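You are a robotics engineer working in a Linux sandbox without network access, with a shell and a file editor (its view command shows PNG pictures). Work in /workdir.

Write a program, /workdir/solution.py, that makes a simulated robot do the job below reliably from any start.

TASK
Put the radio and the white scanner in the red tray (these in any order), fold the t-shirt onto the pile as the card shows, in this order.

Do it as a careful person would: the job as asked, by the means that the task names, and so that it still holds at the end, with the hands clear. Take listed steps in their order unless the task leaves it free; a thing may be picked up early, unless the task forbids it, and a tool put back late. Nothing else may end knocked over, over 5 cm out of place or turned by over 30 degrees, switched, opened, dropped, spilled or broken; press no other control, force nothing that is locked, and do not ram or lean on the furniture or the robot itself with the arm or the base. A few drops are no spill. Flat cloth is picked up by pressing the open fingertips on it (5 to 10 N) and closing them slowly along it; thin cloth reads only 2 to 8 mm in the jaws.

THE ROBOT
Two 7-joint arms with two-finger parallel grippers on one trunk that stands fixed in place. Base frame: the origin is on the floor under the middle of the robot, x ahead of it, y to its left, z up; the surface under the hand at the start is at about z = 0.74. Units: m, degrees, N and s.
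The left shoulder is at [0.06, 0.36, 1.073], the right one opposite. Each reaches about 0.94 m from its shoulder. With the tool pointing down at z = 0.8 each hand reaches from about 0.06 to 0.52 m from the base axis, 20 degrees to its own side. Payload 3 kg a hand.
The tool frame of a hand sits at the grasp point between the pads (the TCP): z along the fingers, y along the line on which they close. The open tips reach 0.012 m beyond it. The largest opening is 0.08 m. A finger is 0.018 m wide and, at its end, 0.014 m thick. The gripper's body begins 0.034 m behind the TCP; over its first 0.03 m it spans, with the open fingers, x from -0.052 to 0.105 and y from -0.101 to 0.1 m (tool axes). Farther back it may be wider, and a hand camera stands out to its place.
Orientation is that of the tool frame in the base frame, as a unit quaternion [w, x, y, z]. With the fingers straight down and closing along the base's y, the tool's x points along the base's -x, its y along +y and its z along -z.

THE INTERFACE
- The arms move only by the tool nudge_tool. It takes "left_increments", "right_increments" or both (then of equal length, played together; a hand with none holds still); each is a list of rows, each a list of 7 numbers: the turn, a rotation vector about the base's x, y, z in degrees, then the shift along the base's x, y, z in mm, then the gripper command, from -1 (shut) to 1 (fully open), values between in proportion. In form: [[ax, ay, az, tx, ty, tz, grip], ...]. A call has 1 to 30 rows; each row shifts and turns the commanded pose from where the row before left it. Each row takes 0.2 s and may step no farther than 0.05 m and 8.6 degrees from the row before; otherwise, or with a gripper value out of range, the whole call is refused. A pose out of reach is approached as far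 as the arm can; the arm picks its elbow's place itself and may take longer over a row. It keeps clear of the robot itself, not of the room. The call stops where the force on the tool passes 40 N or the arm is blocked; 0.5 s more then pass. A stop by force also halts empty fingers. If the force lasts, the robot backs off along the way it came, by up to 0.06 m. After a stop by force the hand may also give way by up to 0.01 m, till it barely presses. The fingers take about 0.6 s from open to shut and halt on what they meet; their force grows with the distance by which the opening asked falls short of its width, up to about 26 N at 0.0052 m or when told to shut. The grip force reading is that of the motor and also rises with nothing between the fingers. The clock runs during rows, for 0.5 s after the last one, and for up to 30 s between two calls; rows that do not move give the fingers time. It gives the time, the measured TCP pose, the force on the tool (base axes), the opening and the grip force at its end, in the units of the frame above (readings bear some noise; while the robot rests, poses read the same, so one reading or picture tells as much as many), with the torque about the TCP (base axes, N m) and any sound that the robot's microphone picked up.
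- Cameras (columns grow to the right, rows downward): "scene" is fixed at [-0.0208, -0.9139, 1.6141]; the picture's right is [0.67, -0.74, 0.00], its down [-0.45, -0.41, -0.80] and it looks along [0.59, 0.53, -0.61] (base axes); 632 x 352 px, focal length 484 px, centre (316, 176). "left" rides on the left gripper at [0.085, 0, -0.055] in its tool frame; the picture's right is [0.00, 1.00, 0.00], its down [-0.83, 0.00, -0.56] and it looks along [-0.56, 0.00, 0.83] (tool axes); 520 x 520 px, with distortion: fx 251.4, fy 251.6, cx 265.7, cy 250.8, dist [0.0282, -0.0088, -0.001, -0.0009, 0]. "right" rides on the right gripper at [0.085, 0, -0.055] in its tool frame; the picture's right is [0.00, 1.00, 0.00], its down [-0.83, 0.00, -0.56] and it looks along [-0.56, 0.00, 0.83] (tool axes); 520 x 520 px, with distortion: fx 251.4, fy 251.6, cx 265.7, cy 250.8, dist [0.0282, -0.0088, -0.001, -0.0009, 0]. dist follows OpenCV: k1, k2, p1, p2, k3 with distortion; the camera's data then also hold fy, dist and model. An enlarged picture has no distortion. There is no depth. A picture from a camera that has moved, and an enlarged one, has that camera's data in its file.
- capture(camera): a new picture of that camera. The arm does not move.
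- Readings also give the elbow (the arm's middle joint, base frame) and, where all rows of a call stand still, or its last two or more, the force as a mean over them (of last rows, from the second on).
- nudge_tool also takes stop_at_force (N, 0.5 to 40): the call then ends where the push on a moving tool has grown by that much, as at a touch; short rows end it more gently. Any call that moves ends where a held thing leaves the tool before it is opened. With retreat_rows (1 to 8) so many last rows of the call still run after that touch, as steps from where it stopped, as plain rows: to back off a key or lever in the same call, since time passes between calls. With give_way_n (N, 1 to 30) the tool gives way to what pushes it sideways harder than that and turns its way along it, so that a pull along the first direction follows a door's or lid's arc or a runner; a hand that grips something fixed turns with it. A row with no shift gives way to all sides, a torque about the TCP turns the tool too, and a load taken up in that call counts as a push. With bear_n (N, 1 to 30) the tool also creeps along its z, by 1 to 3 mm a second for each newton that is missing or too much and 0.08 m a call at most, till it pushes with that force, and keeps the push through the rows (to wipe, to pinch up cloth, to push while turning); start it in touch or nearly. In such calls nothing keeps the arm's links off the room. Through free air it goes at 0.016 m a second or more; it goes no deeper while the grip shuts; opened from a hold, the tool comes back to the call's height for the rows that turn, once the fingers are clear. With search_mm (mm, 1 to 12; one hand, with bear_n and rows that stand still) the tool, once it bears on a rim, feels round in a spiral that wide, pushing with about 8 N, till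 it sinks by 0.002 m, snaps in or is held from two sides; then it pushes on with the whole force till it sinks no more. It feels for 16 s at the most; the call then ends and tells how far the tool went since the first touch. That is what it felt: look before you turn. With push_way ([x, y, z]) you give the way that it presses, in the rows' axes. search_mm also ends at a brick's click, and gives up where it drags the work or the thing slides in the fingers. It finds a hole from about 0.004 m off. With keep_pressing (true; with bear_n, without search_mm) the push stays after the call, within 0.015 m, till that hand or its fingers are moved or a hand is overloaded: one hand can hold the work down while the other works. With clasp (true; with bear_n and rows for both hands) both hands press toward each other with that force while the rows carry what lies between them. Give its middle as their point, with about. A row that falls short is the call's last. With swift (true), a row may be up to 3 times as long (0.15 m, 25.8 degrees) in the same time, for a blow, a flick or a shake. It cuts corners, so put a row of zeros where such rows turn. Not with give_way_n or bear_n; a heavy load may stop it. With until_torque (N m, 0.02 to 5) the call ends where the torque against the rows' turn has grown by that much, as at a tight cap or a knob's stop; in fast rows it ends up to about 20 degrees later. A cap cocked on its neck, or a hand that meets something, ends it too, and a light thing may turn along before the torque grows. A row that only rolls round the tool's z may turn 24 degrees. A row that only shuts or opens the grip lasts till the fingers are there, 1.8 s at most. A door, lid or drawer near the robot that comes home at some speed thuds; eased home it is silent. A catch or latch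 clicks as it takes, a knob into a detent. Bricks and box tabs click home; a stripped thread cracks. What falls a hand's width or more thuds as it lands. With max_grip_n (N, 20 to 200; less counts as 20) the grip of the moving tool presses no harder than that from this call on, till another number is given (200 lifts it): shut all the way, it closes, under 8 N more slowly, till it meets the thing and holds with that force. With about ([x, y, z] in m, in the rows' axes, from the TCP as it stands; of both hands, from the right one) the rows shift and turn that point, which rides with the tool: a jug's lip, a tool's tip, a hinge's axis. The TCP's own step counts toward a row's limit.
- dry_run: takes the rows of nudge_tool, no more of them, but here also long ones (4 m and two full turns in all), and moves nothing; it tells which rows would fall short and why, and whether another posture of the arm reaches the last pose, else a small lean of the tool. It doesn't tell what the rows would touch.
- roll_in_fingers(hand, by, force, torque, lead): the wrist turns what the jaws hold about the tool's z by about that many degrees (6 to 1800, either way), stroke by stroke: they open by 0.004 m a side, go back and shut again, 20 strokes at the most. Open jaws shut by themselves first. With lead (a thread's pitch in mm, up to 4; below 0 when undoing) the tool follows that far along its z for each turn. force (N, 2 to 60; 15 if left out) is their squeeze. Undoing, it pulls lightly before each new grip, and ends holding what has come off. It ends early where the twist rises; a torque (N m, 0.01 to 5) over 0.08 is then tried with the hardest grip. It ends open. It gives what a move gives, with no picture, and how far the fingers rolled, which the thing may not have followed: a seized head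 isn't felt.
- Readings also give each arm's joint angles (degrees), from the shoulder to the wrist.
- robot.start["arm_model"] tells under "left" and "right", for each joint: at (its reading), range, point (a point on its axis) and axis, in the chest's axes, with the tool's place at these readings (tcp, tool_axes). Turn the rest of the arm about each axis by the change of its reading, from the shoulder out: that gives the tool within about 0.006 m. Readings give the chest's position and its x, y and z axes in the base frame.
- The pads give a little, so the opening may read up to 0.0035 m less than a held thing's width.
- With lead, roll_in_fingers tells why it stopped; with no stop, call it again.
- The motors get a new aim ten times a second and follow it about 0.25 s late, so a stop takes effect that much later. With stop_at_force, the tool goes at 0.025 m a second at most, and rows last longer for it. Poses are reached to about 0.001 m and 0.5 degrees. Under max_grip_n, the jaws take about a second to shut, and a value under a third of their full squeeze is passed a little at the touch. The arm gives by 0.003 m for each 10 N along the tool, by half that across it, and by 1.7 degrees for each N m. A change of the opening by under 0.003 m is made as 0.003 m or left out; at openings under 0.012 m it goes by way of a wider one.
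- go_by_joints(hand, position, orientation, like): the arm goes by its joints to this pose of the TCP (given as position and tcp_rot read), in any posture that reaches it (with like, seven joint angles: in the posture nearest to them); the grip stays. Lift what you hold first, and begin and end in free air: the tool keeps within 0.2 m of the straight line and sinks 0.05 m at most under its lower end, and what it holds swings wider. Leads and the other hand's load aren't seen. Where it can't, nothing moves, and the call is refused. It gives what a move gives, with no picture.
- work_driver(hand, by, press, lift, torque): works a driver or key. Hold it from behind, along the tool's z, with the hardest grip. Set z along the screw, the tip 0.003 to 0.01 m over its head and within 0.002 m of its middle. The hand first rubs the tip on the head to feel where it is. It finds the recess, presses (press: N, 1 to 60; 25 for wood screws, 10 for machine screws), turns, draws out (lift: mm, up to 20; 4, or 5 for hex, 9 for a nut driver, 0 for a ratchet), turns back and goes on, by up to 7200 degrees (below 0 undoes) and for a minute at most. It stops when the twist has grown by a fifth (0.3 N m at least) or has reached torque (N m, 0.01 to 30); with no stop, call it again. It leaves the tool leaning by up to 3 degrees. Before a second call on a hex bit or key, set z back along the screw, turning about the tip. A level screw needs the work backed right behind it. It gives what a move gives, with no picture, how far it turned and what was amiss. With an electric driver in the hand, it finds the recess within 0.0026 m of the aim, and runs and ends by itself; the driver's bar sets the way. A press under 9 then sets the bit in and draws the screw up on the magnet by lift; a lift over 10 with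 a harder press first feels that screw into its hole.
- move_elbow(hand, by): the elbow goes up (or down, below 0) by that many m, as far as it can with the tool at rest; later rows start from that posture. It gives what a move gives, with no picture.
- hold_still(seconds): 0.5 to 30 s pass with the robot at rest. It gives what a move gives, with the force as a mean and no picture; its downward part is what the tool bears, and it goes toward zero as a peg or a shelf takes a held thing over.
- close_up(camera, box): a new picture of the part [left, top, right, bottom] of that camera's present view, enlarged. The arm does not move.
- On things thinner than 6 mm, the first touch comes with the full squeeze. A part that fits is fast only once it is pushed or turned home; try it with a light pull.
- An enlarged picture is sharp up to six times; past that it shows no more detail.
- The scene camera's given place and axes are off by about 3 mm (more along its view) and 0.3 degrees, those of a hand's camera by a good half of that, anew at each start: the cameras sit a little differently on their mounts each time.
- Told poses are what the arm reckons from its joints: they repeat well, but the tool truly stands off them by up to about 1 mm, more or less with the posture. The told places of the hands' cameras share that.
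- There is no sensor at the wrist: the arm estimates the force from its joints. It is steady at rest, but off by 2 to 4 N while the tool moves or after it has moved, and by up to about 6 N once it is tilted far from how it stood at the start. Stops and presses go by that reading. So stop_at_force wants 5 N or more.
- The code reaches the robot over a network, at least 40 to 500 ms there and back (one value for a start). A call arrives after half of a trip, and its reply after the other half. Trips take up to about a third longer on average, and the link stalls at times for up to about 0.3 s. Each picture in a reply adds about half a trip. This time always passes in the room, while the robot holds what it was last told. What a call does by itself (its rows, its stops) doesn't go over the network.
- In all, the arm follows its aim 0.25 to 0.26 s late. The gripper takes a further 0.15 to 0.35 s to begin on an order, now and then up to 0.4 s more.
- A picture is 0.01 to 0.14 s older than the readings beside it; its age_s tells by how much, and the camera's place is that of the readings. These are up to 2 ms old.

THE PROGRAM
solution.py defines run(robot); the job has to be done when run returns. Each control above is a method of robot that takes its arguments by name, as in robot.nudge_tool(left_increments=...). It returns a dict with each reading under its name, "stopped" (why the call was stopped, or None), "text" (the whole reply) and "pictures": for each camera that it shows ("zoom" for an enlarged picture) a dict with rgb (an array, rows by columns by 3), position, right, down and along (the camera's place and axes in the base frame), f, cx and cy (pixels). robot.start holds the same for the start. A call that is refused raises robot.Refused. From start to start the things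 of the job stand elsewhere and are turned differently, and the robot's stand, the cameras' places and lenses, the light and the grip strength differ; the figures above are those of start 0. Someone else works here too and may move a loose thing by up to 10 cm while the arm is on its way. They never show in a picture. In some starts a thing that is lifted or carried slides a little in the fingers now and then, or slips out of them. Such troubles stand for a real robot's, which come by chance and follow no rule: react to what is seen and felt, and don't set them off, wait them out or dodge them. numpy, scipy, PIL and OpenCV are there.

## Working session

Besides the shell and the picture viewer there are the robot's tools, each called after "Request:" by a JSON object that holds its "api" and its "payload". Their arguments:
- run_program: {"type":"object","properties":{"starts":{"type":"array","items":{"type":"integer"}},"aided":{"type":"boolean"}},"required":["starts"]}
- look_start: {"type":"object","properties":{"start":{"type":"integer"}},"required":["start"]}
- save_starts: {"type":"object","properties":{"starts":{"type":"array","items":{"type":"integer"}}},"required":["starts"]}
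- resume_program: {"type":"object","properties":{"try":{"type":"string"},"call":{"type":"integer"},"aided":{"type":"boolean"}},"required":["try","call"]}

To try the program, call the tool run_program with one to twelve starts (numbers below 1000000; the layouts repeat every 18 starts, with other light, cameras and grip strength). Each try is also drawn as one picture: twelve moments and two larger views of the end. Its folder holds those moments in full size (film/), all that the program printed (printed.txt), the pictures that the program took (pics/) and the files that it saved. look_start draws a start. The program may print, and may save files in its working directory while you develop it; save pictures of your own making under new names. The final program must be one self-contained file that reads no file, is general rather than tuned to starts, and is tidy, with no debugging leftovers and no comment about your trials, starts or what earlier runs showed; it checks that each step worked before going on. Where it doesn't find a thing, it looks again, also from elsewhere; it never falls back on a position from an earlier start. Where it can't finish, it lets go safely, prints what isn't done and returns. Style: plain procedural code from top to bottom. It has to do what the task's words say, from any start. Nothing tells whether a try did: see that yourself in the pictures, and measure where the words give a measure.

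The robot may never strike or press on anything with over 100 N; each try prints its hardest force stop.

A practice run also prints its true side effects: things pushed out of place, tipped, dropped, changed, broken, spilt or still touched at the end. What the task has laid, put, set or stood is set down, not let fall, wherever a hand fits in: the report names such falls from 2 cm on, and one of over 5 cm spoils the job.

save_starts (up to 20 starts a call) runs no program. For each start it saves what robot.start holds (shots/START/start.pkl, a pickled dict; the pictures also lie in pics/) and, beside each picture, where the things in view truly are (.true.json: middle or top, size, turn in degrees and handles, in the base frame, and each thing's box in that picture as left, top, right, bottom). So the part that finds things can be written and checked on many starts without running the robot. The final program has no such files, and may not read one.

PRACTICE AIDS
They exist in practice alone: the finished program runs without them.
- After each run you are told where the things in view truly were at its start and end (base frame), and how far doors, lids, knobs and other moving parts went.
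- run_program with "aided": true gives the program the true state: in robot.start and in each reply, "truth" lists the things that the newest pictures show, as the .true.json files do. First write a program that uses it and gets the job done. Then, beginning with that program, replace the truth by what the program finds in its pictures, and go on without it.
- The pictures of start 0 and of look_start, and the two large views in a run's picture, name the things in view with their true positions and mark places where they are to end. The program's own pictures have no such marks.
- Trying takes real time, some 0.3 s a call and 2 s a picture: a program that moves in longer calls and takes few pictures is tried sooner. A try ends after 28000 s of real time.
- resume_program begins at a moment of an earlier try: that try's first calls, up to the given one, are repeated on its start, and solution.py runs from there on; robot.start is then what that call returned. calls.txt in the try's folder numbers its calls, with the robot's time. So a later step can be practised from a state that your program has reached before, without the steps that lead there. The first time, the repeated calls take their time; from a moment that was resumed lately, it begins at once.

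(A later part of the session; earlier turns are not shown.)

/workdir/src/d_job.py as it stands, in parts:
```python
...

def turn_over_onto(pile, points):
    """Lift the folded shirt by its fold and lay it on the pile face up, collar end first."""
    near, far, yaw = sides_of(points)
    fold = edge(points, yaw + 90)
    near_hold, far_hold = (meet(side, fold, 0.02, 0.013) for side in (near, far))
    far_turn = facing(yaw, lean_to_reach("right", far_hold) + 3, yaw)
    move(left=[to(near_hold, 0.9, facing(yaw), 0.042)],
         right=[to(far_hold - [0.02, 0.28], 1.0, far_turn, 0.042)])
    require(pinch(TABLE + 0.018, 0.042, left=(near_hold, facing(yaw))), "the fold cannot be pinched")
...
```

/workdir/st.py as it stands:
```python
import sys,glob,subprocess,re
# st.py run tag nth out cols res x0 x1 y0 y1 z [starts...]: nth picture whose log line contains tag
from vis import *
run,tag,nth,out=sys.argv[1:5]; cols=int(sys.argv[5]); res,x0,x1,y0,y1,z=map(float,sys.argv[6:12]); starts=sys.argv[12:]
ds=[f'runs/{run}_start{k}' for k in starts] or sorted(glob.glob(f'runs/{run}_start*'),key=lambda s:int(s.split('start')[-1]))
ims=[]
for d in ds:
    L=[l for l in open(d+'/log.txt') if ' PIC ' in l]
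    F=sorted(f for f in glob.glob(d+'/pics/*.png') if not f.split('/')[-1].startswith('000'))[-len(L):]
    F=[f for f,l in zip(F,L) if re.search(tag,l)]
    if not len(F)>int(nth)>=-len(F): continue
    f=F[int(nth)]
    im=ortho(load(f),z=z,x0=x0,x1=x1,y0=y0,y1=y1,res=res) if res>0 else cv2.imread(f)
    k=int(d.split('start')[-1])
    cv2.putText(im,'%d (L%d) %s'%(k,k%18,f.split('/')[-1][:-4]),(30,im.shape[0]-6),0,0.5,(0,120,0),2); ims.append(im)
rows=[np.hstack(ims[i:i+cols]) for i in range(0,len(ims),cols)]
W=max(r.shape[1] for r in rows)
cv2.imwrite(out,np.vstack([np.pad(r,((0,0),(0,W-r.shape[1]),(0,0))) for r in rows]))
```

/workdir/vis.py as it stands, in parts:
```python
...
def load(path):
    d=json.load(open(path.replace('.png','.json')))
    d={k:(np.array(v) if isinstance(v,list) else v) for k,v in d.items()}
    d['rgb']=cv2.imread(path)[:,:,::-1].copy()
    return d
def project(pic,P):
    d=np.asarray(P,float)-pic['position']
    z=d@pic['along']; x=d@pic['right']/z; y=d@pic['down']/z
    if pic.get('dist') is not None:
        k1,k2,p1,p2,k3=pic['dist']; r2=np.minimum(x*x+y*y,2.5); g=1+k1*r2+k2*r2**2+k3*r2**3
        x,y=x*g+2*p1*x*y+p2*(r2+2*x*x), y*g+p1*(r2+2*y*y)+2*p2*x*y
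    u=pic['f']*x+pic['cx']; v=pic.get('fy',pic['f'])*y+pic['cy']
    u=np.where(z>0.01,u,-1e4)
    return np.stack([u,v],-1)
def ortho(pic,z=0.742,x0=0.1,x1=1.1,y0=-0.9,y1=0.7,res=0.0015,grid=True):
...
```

View /workdir/tmp/a.png

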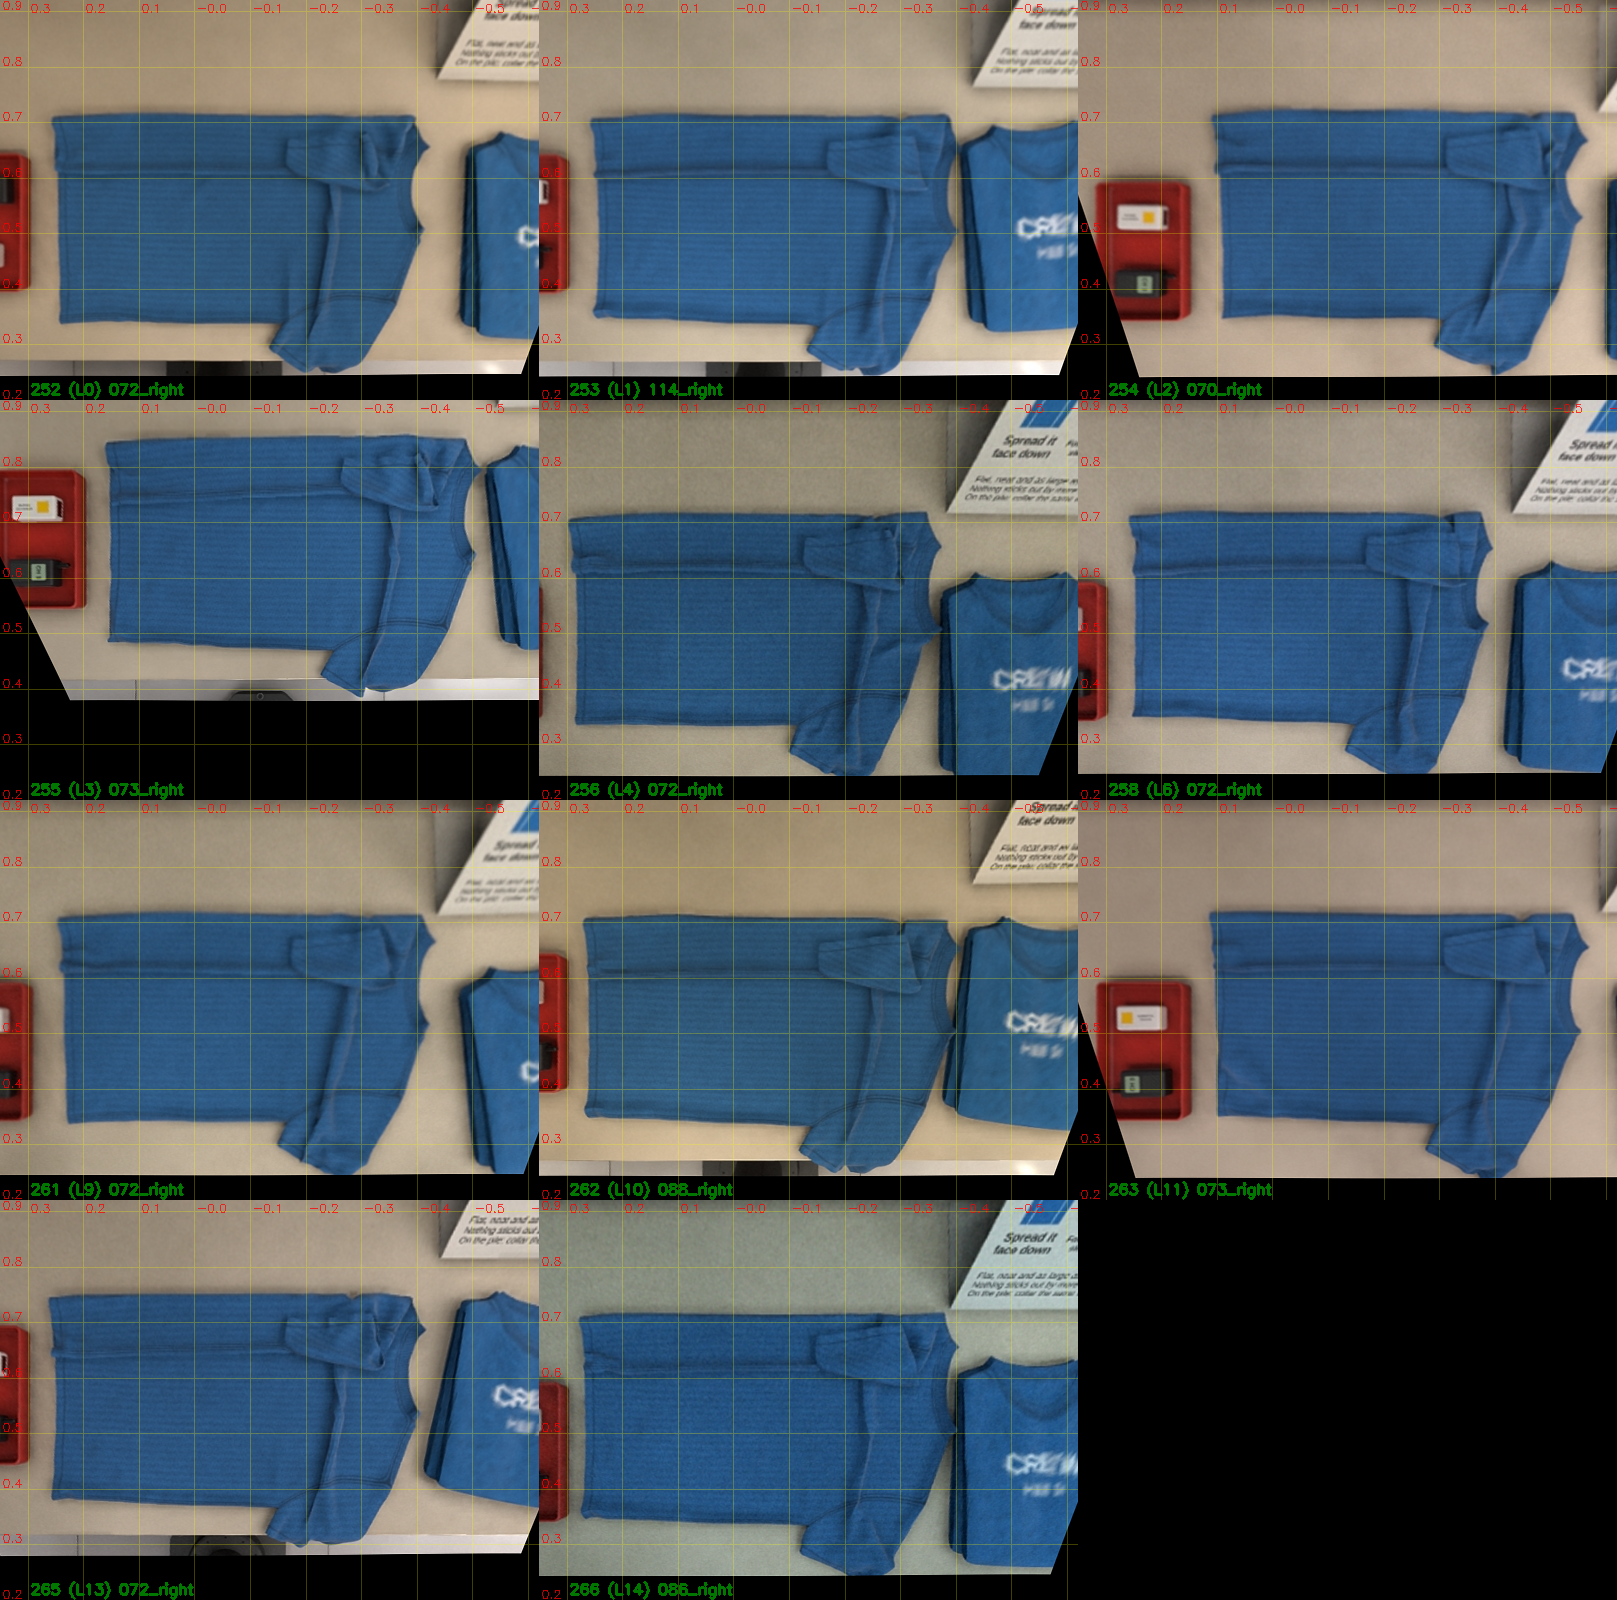

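View /workdir/tmp/b.png

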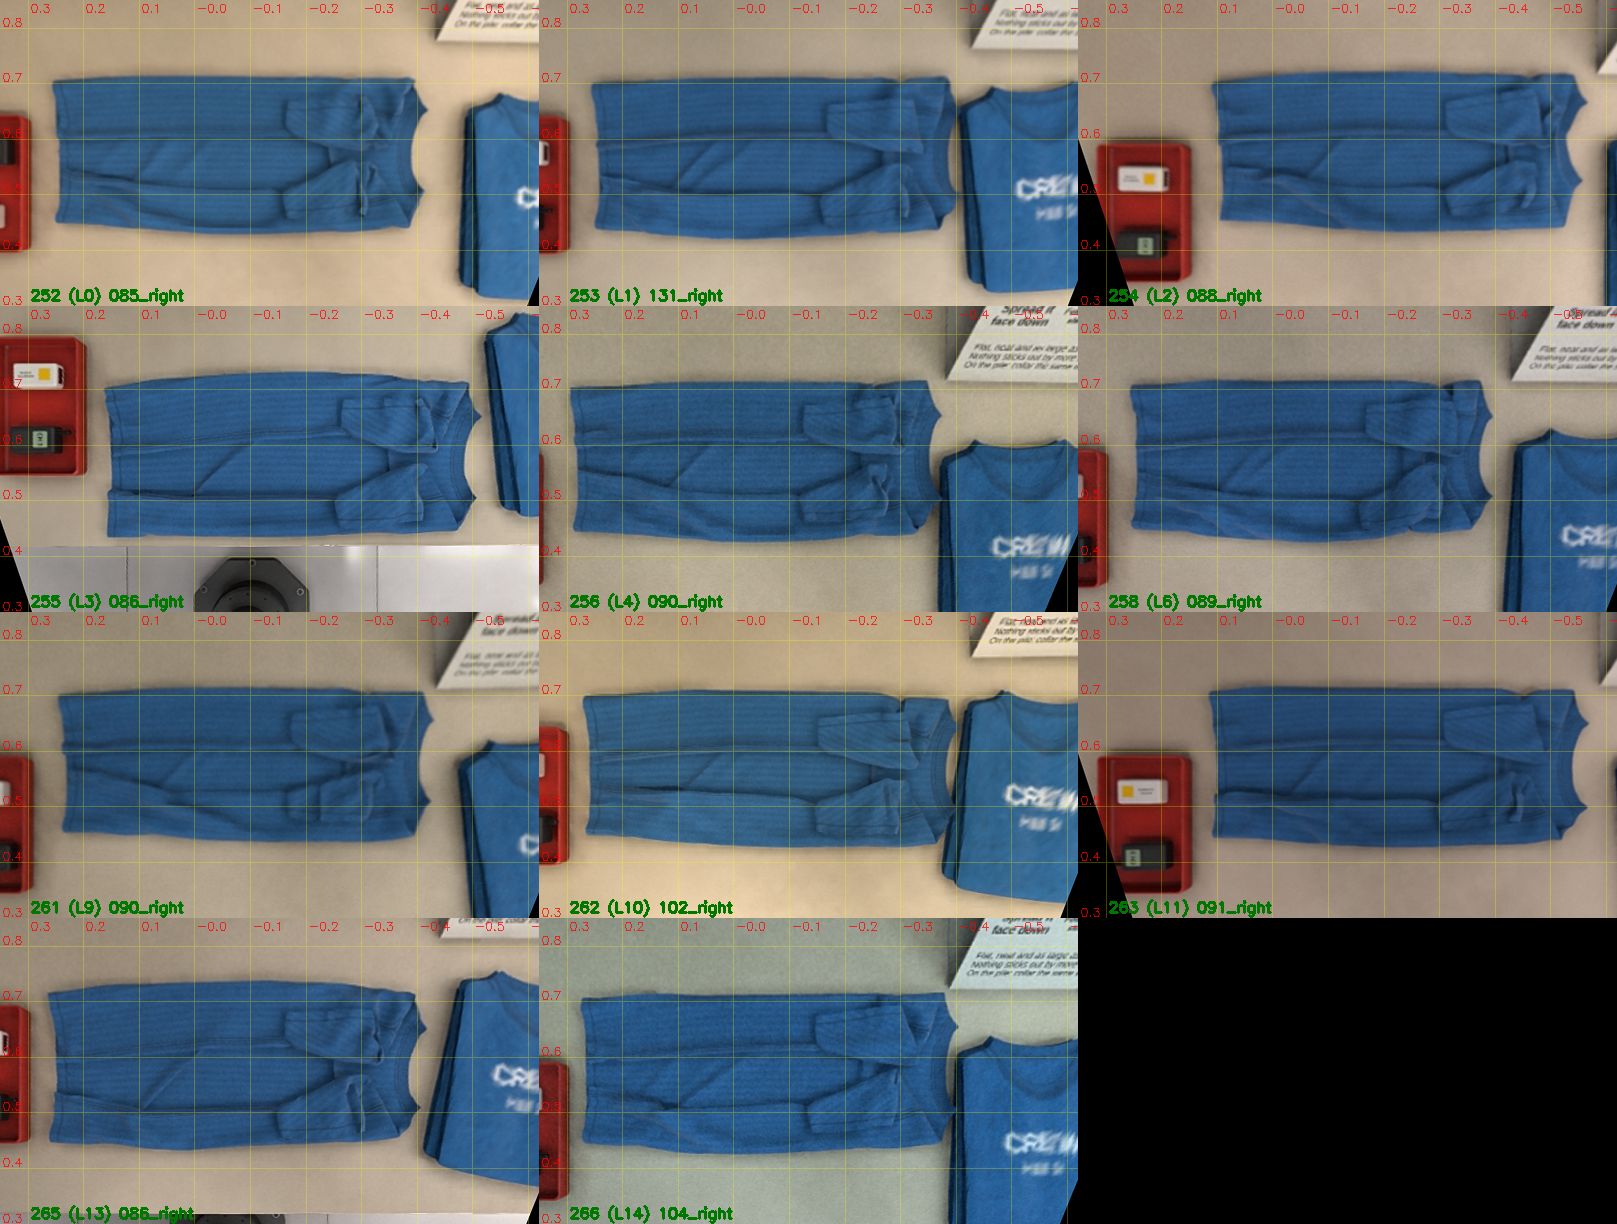

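```bash
cd /workdir && python3 st.py 018 look_at_shir 0 tmp/a.png 4 0.0012 0.35 0.8 -0.28 0.2 0.752; cat > tmp/fin.py <<'E'
import sys,glob,re
from vis import *
# fin.py run out : picture after the turn-over, centred on the pile
run,out=sys.argv[1:3]; ims=[]
for d in sorted(glob.glob(f'runs/{run}_start*'),key=lambda s:int(s.split('start')[-1])):
    lines=open(d+'/log.txt').read().split('\n')
    L=[i for i,l in enumerate(lines) if ' PIC ' in l]
    F=sorted(f for f in glob.glob(d+'/pics/*.png') if not f.split('/')[-1].startswith('000'))[-len(L):]
    last=[i for i,l in enumerate(lines) if 'turn_over' in l]
    if not last: continue
    P=[(f,i) for f,i in zip(F,L) if i>last[-1] and 'right' in f]
    if not P: continue
    f,i=P[int(sys.argv[3]) if len(sys.argv)>3 else 0]; pic=load(f); c=pic['position'][:2]+[0.03,0]
    im=ortho(pic,z=0.79,x0=c[0]-0.25,x1=c[0]+0.25,y0=c[1]-0.22,y1=c[1]+0.22,res=0.0011)[:454,:400]
    k=int(d.split('start')[-1]); cv2.putText(im,'%d (L%d)'%(k,k%18),(30,im.shape[0]-6),0,0.5,(0,120,0),2); ims.append(im)
rows=[np.hstack(ims[i:i+4]) for i in range(0,len(ims),4)]
W=max(r.shape[1] for r in rows)
cv2.imwrite(out,np.vstack([np.pad(r,((0,0),(0,W-r.shape[1]),(0,0))) for r in rows]))
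E
cp tmp/fin.py fin.py; python3 fin.py 018 tmp/b.png
```

```text
(no output)
```

View /workdir/tmp/a.png

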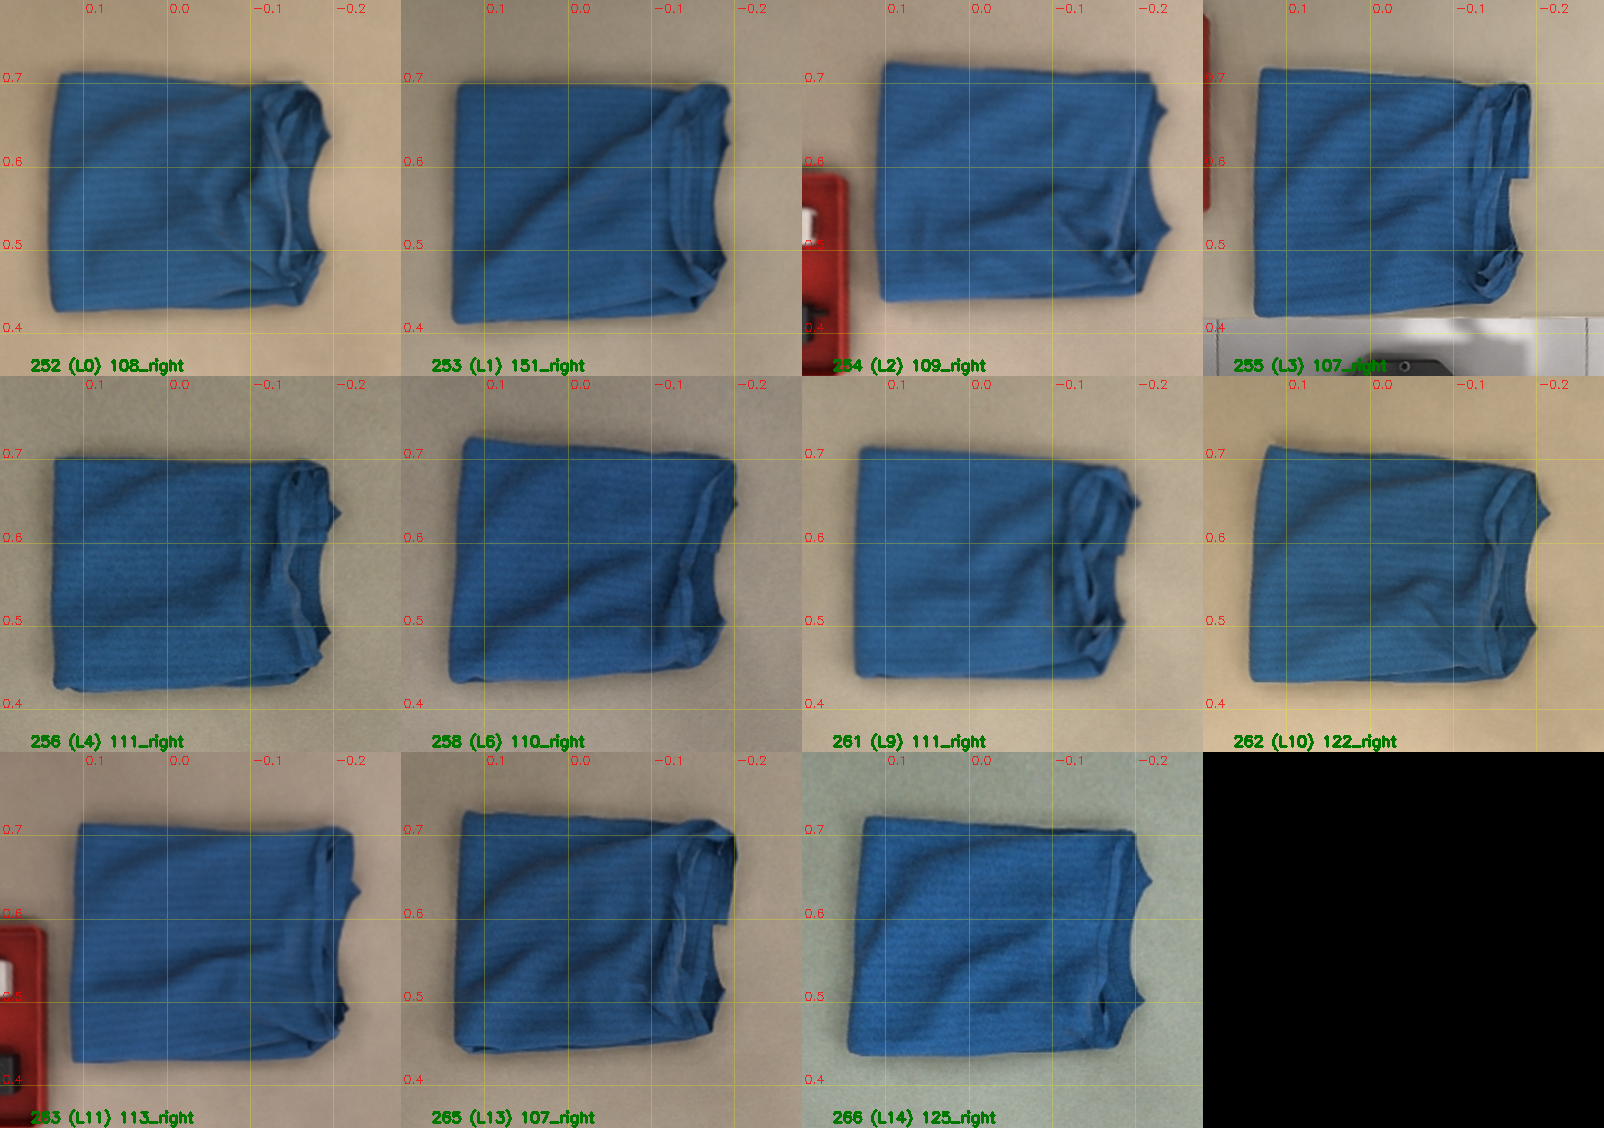

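View /workdir/tmp/b.png

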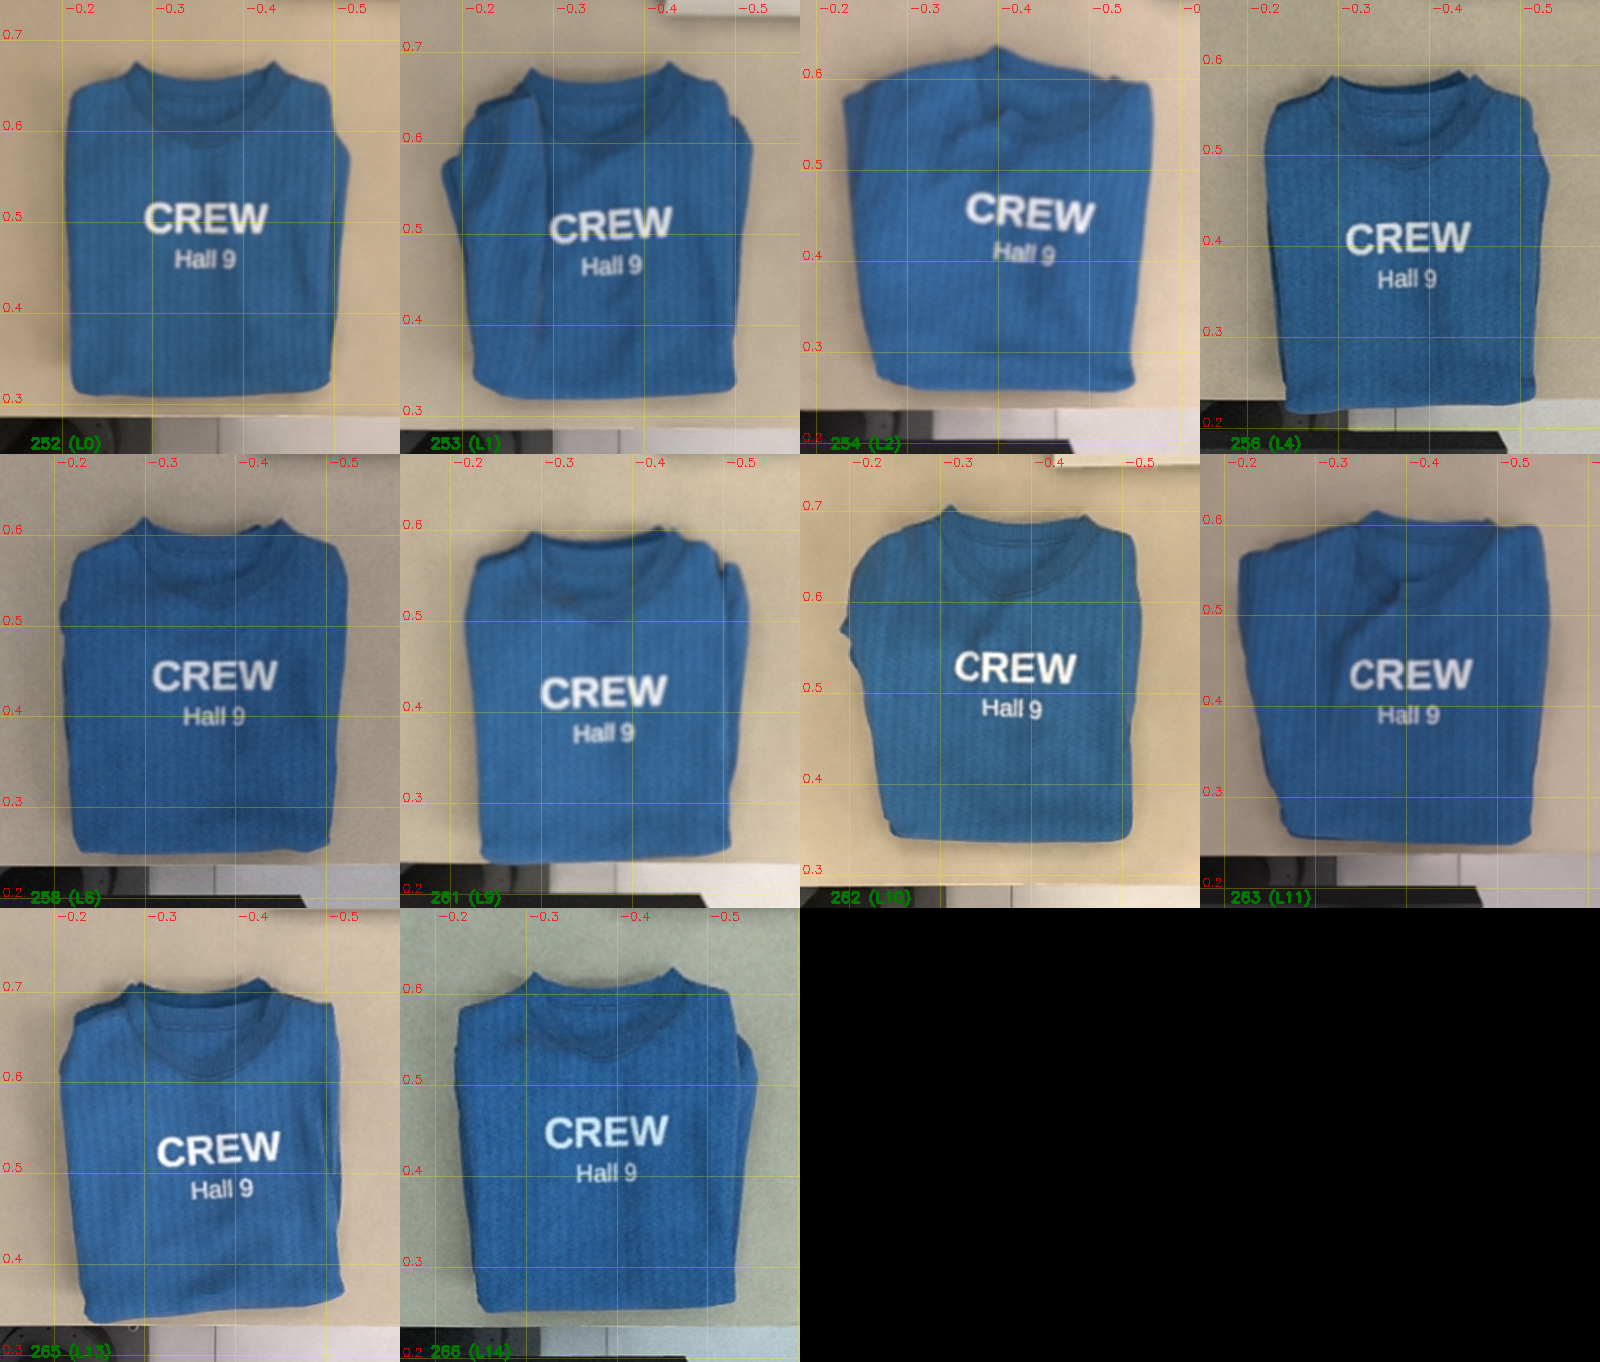

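```bash
cd /workdir && ls runs/018_start254/film runs/018_start263/film; sed -n '95,130p' runs/018_start254/calls.txt | cut -c1-120; grep -n -A12 'sides_of' runs/018_start254/log.txt | tail -14 | cut -c1-200
```

```text
runs/018_start254/film:
00_0s.png
01_18s.png
02_36s.png
03_54s.png
04_78s.png
05_99s.png
06_116s.png
07_138s.png
08_166s.png
09_203s.png
10_240s.png
11_269s.png

runs/018_start263/film:
00_0s.png
01_18s.png
02_37s.png
03_63s.png
04_82s.png
05_104s.png
06_126s.png
07_152s.png
08_179s.png
09_232s.png
10_278s.png
11_308s.png
95 203.1 s nudge_tool
96 208.7 s nudge_tool
97 209.9 s nudge_tool
98 210.8 s nudge_tool
99 212.2 s nudge_tool
100 215.3 s nudge_tool
101 216.3 s nudge_tool
102 217.6 s nudge_tool
103 219.3 s nudge_tool
104 227.3 s nudge_tool
105 232.5 s nudge_tool
106 234.2 s nudge_tool
107 236.9 s nudge_tool
108 239.8 s go_by_joints
109 242.5 s go_by_joints
110 242.6 s capture
111 246.5 s nudge_tool
112 248.7 s nudge_tool
113 263.7 s nudge_tool
114 265.3 s nudge_tool
115 268.7 s go_by_joints
116 268.8 s capture
117 268.9 s capture
--
121:      sides_of() -> ((181.0741 -0.4420) (-2.4571 0.7178) -0.6915)
122- 93 turn_over_on:669             t=201/856 l [0.46  0.1   0.899] F[0.1, 1.0, -0.6] o0.0416 r [ 0.682 -0.185  1.   ] F[0.3, 0.2, -2.0] o0.0420 
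123- 94 turn_over_on:671/pinch:388   t=202/863 l [0.46  0.1   0.765] F[0.2, 0.4, 3.8] o0.0416 
124- 95 turn_over_on:671/pinch:391   t=203/878 l [0.46 0.1  0.76] F[-3.6, 4.3, 9.8] o0.0413 
125- 96 turn_over_on:671/pinch:393   t=209/932 l [0.461 0.099 0.761] F[-2.8, -0.4, 10.0] o0.0000 
126- 97 turn_over_on:671/pinch:388   t=210/944 l [0.46  0.101 0.763] F[-2.0, 0.3, 3.8] o0.0416 
127- 98 turn_over_on:671/pinch:391   t=211/956 l [0.46 0.1  0.76] F[-5.7, 4.9, 17.8] o0.0409 
128- 99 turn_over_on:671/pinch:393   t=212/974 l [0.461 0.098 0.76 ] F[-3.2, -1.2, 14.2] o0.0024 
129-100 turn_over_on:672             t=215/1008 l [0.459 0.102 0.77 ] F[-0.9, 2.9, 0.3] o0.0021 r [0.703 0.094 0.84 ] F[0.9, -0.4, -1.9] o0.0420 
130-101 turn_over_on:674/pinch:388   t=216/1019 r [0.703 0.096 0.766] F[-0.1, 0.1, -0.1] o0.0420 
131-102 turn_over_on:674/pinch:391   t=218/1033 r [0.703 0.095 0.761] F[-0.4, 0.3, 6.7] o0.0420 
132-103 turn_over_on:674/pinch:393   t=219/1054 r [0.703 0.094 0.761] F[-0.3, -1.0, 7.4] o0.0063 
133-104 turn_over_on:694             t=227/1146 l [ 0.624 -0.272  1.149] F[-1.0, 1.4, -4.6] o0.0021 r [ 0.631 -0.519  1.145] F[0.1, -0.6, -2.3] o0.0056 
```

View /workdir/runs/018_start254/film.png

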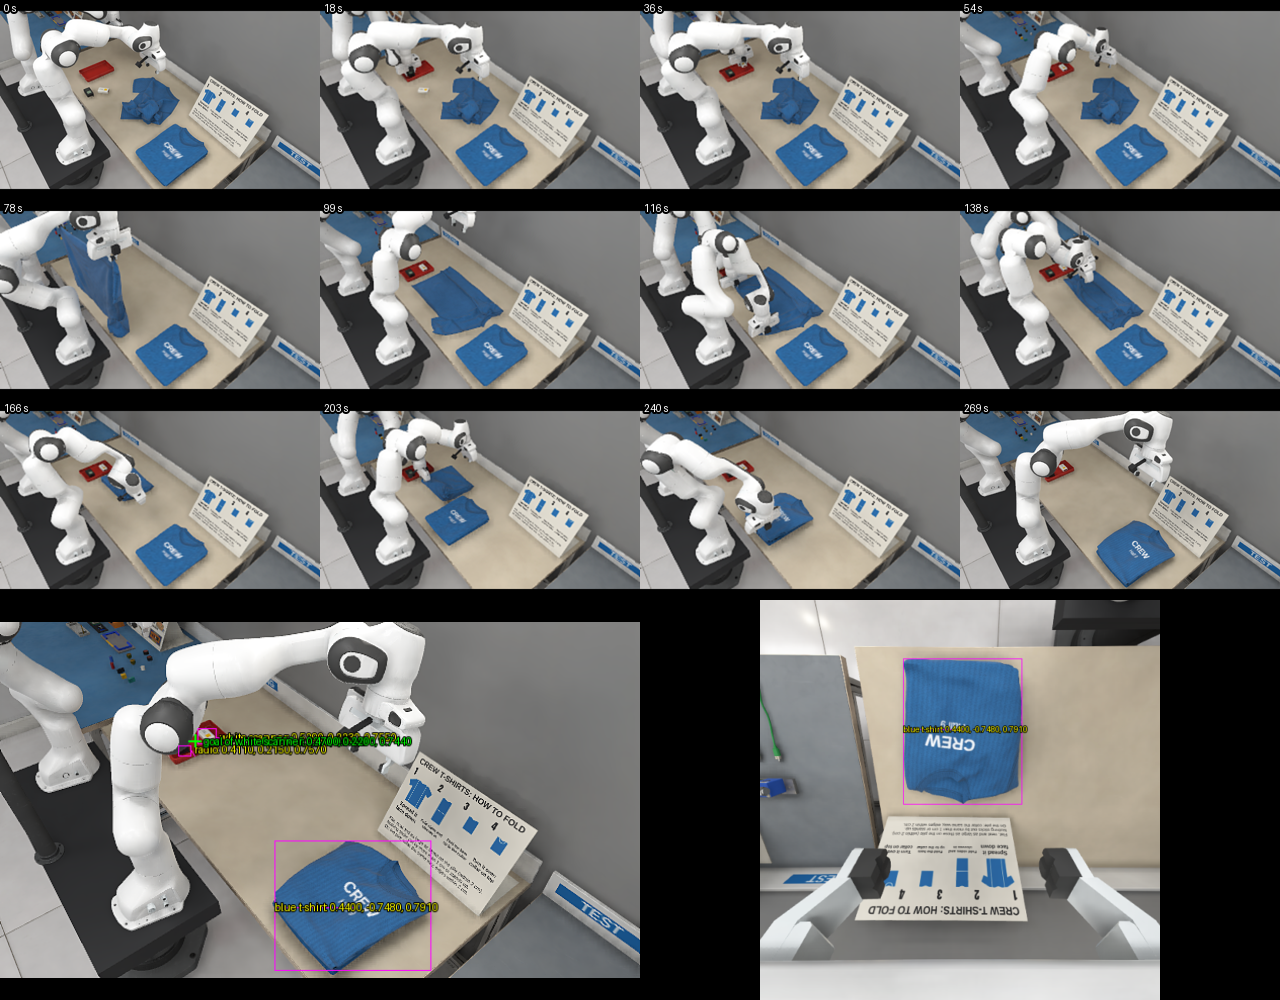

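```bash
cd /workdir && for d in runs/018_start*; do echo $d $(grep -E 'turn_over.*pinch:39[13]|turn_over_on:694|fold_hem.*pinch:393' $d/log.txt | sed -E 's/^ *[0-9]+ (....)[^ ]* +t=[^ ]+//; s/\[[^]]*  *([0-9.]+) *\] F\[[^]]*, ([-0-9.]+)\]/z\1 F\2/g; s/$/ |/' | cut -c1-70); done
```

```text
runs/018_start252 l z0.756 F5.8 o0.0031 | r z0.759 F3.6 o0.0025 | l z0.76 F8.1 o0.0417 | l z0.762 F8.3 o0.0062 | r z0.762 F6.9 o0.0420 | r z0.762 F7.4 o0.0048 | l z1.15 F-2.3 o0.0045 r z1.145 F0.2 o0.0042 |
runs/018_start253 l z0.758 F3.4 o0.0034 | r z0.76 F3.4 o0.0039 | l z0.76 F8.6 o0.0416 | l z0.76 F6.7 o0.0034 | r z0.761 F6.7 o0.0424 | r z0.761 F7.8 o0.0073 | l z1.15 F0.0 o0.0031 r z1.143 F0.9 o0.0057 |
runs/018_start254 l z0.757 F7.9 o0.0032 | r z0.759 F1.8 o0.0024 | l z0.76 F9.8 o0.0413 | l z0.761 F10.0 o0.0000 | l z0.76 F17.8 o0.0409 | l z0.76 F14.2 o0.0024 | r z0.761 F6.7 o0.0420 | r z0.761 F7.4 o0.0063 | l z1.149 F-4.6 o0.0021 r z1.145 F-2.3 o0.0056 |
runs/018_start255 l z0.756 F4.3 o0.0049 | r z0.759 F3.0 o0.0023 |
runs/018_start256 l z0.757 F5.6 o0.0035 | r z0.76 F3.2 o0.0026 | l z0.76 F8.6 o0.0414 | l z0.76 F6.7 o0.0061 | r z0.762 F7.3 o0.0427 | r z0.762 F8.7 o0.0061 | l z1.15 F-0.2 o0.0058 r z1.143 F0.8 o0.0056 |
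runs/018_start258 l z0.757 F5.2 o0.0036 | r z0.759 F4.1 o0.0026 | l z0.76 F7.8 o0.0418 | l z0.761 F9.6 o0.0063 | r z0.762 F7.5 o0.0418 | r z0.762 F6.8 o0.0051 | l z1.149 F-0.2 o0.0053 r z1.146 F-1.0 o0.0044 |
runs/018_start261 l z0.757 F4.3 o0.0075 | r z0.759 F4.3 o0.0023 | l z0.76 F6.8 o0.0418 | l z0.761 F8.4 o0.0078 | r z0.761 F8.3 o0.0423 | r z0.762 F7.0 o0.0061 | l z1.149 F0.0 o0.0070 r z1.145 F0.3 o0.0049 |
runs/018_start262 l z0.757 F3.6 o0.0035 | r z0.759 F0.8 o0.0027 | l z0.76 F7.6 o0.0417 | l z0.76 F7.4 o0.0047 | r z0.761 F7.1 o0.0421 | r z0.761 F8.8 o0.0070 | l z1.15 F-1.0 o0.0027 r z1.144 F1.1 o0.0059 |
runs/018_start263 l z0.757 F4.4 o0.0034 | r z0.759 F4.1 o0.0034 | l z0.76 F5.4 o0.0414 | l z0.761 F8.0 o0.0030 | r z0.762 F8.0 o0.0422 | r z0.762 F7.4 o0.0053 | l z1.145 F0.7 o0.0019 r z1.145 F-0.4 o0.0046 |
runs/018_start265 l z0.757 F1.5 o0.0043 | r z0.76 F3.0 o0.0027 | l z0.76 F6.8 o0.0417 | l z0.76 F6.6 o0.0059 | r z0.761 F4.0 o0.0421 | r z0.761 F4.1 o0.0055 | l z1.15 F0.4 o0.0055 r z1.147 F-1.0 o0.0051 |
runs/018_start266 l z0.757 F4.8 o0.0032 | r z0.759 F5.2 o0.0025 | l z0.76 F5.8 o0.0414 | l z0.761 F7.8 o0.0054 | r z0.762 F5.8 o0.0418 | r z0.762 F5.9 o0.0047 | l z1.149 F-1.5 o0.0043 r z1.145 F0.5 o0.0043 |
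runs/018_start268
```

```bash
cd /workdir && for k in 253 262; do echo == $k; grep -E 'stow|find_thing' runs/018_start$k/log.txt | cut -c1-175 | awk 'NR>8' | grep -v -e 'go:351' -e PIC | head -48; done; echo; grep -h 'passed its limit' runs/018*/log.txt | cut -c1-260
```

```text
== 253
      find_thing(radio) -> ([0.487, 0.17] 0.0000 0.1030 0.0530)
 10 stow:476/pick_up:456         t=14/13 l [0.488 0.17  0.815] F[-0.7, -1.0, 0.9] o0.0801 
 11 stow:476/pick_up:457         t=18/16 l [0.487 0.169 0.757] F[-0.4, 0.2, 1.8] o0.0720 
 12 stow:476/pick_up:459         t=20/18 l [0.487 0.169 0.757] F[-0.3, 1.1, 3.8] o0.0478 
 13 stow:477                     t=22/20 l [0.478 0.246 0.8  ] F[-0.2, -0.6, -0.1] o0.0380 STOP stopped in row 6 (left hand): the held thing left the tool; the commanded pose 
 14 stow:479                     t=24/21 l [0.478 0.246 0.761] F[-0.1, -0.3, 1.0] o0.0000 
 15 stow:480                     t=26/23 l [0.477 0.246 0.761] F[0.2, 0.0, 1.1] o0.0621 
 16 stow:481                     t=28/24 l [0.478 0.246 0.92 ] F[0.4, 0.8, -0.3] o0.0801 
      find_thing(radio) -> ([0.472, 0.1801] 3.0128 0.0984 0.0509)
      find_thing(scanner) -> ([0.7676, 0.1474] 19.2901 0.0791 0.0422)
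      find_thing(radio) -> ([0.473, 0.181] 0.0000 0.0990 0.0550)
 21 stow:476/pick_up:456         t=36/31 l [0.474 0.181 0.814] F[-0.7, -0.8, 1.2] o0.0801 
      find_thing(radio) -> None
 23 stow:480                     t=38/33 l [0.473 0.181 0.814] F[-0.5, -0.6, 0.9] o0.0801 
 24 stow:481                     t=40/34 l [0.473 0.181 0.92 ] F[-0.1, -0.1, 0.2] o0.0801 
      find_thing(radio) -> ([0.515, 0.13] 0.0000 0.0950 0.0530)
      find_thing(scanner) -> ([0.7674, 0.1478] 18.4350 0.0794 0.0415)
      find_thing(radio) -> ([0.5157, 0.1323] 4.3987 0.0999 0.0535)
 29 stow:476/pick_up:456         t=48/42 l [0.516 0.132 0.815] F[1.0, -0.1, 1.7] o0.0801 
      find_thing(radio) -> ([0.5173, 0.1328] 4.5739 0.1047 0.0557)
 31 stow:476/pick_up:456         t=50/44 l [0.517 0.132 0.815] F[0.0, 0.0, 0.3] o0.0801 
 32 stow:476/pick_up:457         t=53/46 l [0.517 0.133 0.756] F[0.1, 0.2, 1.2] o0.0720 
 33 stow:476/pick_up:459         t=56/48 l [0.517 0.133 0.756] F[-0.4, 0.2, 1.1] o0.0478 
 34 stow:477                     t=59/53 l [0.463 0.37  0.8  ] F[0.1, -0.1, -1.4] o0.0478 
 35 stow:479                     t=62/57 l [0.463 0.37  0.761] F[-0.7, -0.2, 0.1] o0.0478 
 36 stow:480                     t=63/58 l [0.463 0.37  0.761] F[-0.8, -0.3, 1.4] o0.0619 
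 37 stow:481                     t=65/59 l [0.463 0.37  0.919] F[0.5, -0.8, -1.2] o0.0796 
      find_thing(radio) -> ([0.461, 0.374] -90.0000 0.0970 0.0510)
      find_thing(scanner) -> ([0.7681, 0.1477] 18.4349 0.0782 0.0421)
      find_thing(radio) -> ([0.46, 0.374] -90.0000 0.0970 0.0490)
      find_thing(scanner) -> ([0.7679, 0.1476] 19.6538 0.0789 0.0424)
      find_thing(scanner) -> ([0.7683, 0.1501] 18.4350 0.0813 0.0427)
 44 stow:476/pick_up:456         t=75/70 l [0.769 0.15  0.815] F[0.2, -0.5, -0.3] o0.0796 
      find_thing(scanner) -> ([0.7697, 0.1499] 18.4352 0.0851 0.0427)
 46 stow:476/pick_up:456         t=77/72 l [0.77  0.149 0.815] F[-0.5, -0.3, -0.3] o0.0796 
 47 stow:476/pick_up:457         t=80/75 l [0.77  0.15  0.757] F[0.3, -0.5, 0.9] o0.0655 
 48 stow:476/pick_up:459         t=82/77 l [0.77  0.15  0.758] F[1.0, 0.5, 1.6] o0.0416 
 49 stow:477                     t=85/80 l [0.696 0.234 0.799] F[0.4, 0.1, 0.3] o0.0000 STOP stopped in row 7 (left hand): the held thing left the tool; the commanded pose is 
 50 stow:480                     t=86/81 l [0.696 0.234 0.799] F[0.4, 0.4, 0.2] o0.0562 
 51 stow:481                     t=88/83 l [0.695 0.234 0.92 ] F[0.7, 0.4, -0.2] o0.0801 
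      find_thing(radio) -> ([0.461, 0.379] -90.0000 0.0870 0.0510)
      find_thing(scanner) -> ([0.7202, 0.2015] -8.1301 0.0791 0.0420)
      find_thing(scanner) -> ([0.7216, 0.2022] -8.1301 0.0810 0.0426)
 56 stow:476/pick_up:456         t=95/91 l [0.722 0.202 0.815] F[0.6, 1.0, -0.7] o0.0801 
      find_thing(scanner) -> ([0.7231, 0.2016] -7.7652 0.0848 0.0426)
 58 stow:476/pick_up:456         t=97/92 l [0.723 0.202 0.814] F[0.1, 0.1, -0.2] o0.0801 
 59 stow:476/pick_up:457         t=100/95 l [0.723 0.201 0.758] F[1.2, 1.0, 1.0] o0.0660 
 60 stow:476/pick_up:459         t=102/97 l [0.723 0.201 0.758] F[1.1, 0.3, 1.1] o0.0416 
== 262
      find_thing(radio) -> ([0.4386, 0.1082] 63.4349 0.1056 0.0502)
 10 stow:476/pick_up:456         t=15/14 l [0.438 0.108 0.815] F[0.5, 0.7, 0.7] o0.0800 
 11 stow:476/pick_up:457         t=19/17 l [0.439 0.108 0.757] F[-0.9, -1.4, -0.9] o0.0722 
 12 stow:476/pick_up:459         t=21/20 l [0.439 0.108 0.757] F[-1.0, -1.4, -0.8] o0.0480 
 13 stow:477                     t=24/22 l [0.458 0.329 0.8  ] F[0.4, 0.3, -0.6] o0.0215 STOP stopped in row 7 (left hand): the held thing left the tool; the commanded pose is
 14 stow:479                     t=26/26 l [0.458 0.329 0.761] F[-1.9, 0.2, -1.1] o0.0000 
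 15 stow:480                     t=28/28 l [0.458 0.329 0.761] F[-1.8, 0.3, -1.2] o0.0620 
 16 stow:481                     t=30/29 l [0.457 0.329 0.921] F[1.0, 0.1, -1.6] o0.0800 
      find_thing(radio) -> ([0.4473, 0.2086] 74.0546 0.1013 0.0504)
      find_thing(scanner) -> ([0.5877, 0.2048] 76.4296 0.0754 0.0432)
      find_thing(radio) -> ([0.4483, 0.2145] 73.3007 0.1090 0.0498)
 21 stow:476/pick_up:456         t=41/38 l [0.448 0.214 0.816] F[-1.3, -0.3, 0.3] o0.0800 
      find_thing(radio) -> ([0.4528, 0.2294] 74.7449 0.1357 0.0512)
 23 stow:476/pick_up:456         t=42/40 l [0.453 0.23  0.815] F[-1.8, -1.0, -1.4] o0.0800 
 24 stow:476/pick_up:457         t=46/43 l [0.452 0.229 0.757] F[-0.8, 1.0, 0.0] o0.0718 
 25 stow:476/pick_up:459         t=48/45 l [0.452 0.229 0.757] F[-1.5, 0.3, -0.7] o0.0480 
 26 stow:477                     t=50/46 l [0.462 0.368 0.8  ] F[-1.0, -1.0, -1.1] o0.0480 
 27 stow:479                     t=53/50 l [0.464 0.368 0.765] F[-0.3, 0.8, -0.8] o0.0480 STOP stopped in row 1 (left hand): the force on the tool changed by as much as was as
 28 stow:480                     t=55/53 l [0.463 0.368 0.765] F[0.9, -1.0, -2.1] o0.0620 
 29 stow:481                     t=57/54 l [0.462 0.368 0.92 ] F[-1.1, -0.6, -1.4] o0.0800 
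      find_thing(radio) -> ([0.46, 0.35] -90.0000 0.0890 0.0490)
      find_thing(scanner) -> ([0.5878, 0.2051] 75.9638 0.0757 0.0427)
      find_thing(radio) -> ([0.46, 0.352] -90.0000 0.0850 0.0490)
      find_thing(scanner) -> ([0.5883, 0.2052] 77.0054 0.0757 0.0427)
      find_thing(scanner) -> ([0.5889, 0.2036] 77.0054 0.0737 0.0407)
 36 stow:476/pick_up:456         t=69/66 l [0.589 0.204 0.815] F[-1.0, -1.2, 1.5] o0.0800 
      find_thing(scanner) -> ([0.5879, 0.1995] 75.9637 0.0699 0.0427)
 38 stow:476/pick_up:456         t=71/68 l [0.588 0.199 0.815] F[-2.3, 1.1, -0.2] o0.0800 
 39 stow:476/pick_up:457         t=75/71 l [0.588 0.2   0.757] F[-0.6, 1.1, -1.4] o0.0659 
 40 stow:476/pick_up:459         t=77/73 l [0.588 0.2   0.757] F[-0.7, 1.0, -0.9] o0.0417 
 41 stow:477                     t=79/76 l [0.576 0.369 0.8  ] F[-0.8, -0.4, -1.5] o0.0417 
 42 stow:479                     t=82/79 l [0.576 0.369 0.761] F[-1.3, -1.7, 1.1] o0.0417 
 43 stow:480                     t=83/81 l [0.576 0.369 0.761] F[-1.2, -1.3, 0.0] o0.0558 
 44 stow:481                     t=85/83 l [0.576 0.369 0.92 ] F[-1.2, -0.5, -1.1] o0.0796 
      find_thing(radio) -> ([0.461, 0.349] -90.0000 0.0910 0.0510)
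      find_thing(scanner) -> ([0.574, 0.377] -90.0000 0.0750 0.0410)

147 slide_pile:658               t=331/1422 r [ 0.497 -0.274  0.775] F[0.2, 2.1, -1.0] o0.0796 STOP stopped in row 1 (right hand): the force on the tool passed its limit at 40 N (the readings are from after the stop); the commanded pose is now the measured one
114 slide_pile:658               t=270/1226 r [ 0.41  -0.26   0.765] F[-1.1, 1.7, 0.2] o0.0797 STOP stopped in row 1 (right hand): the force on the tool passed its limit at 40 N (the readings are from after the stop); the commanded pose is now the measured one
124 slide_pile:658               t=272/1236 r [ 0.437 -0.264  0.762] F[-0.6, 1.8, -1.0] o0.0799 STOP stopped in row 1 (right hand): the force on the tool passed its limit at 40 N (the readings are from after the stop); the commanded pose is now the measured on
```

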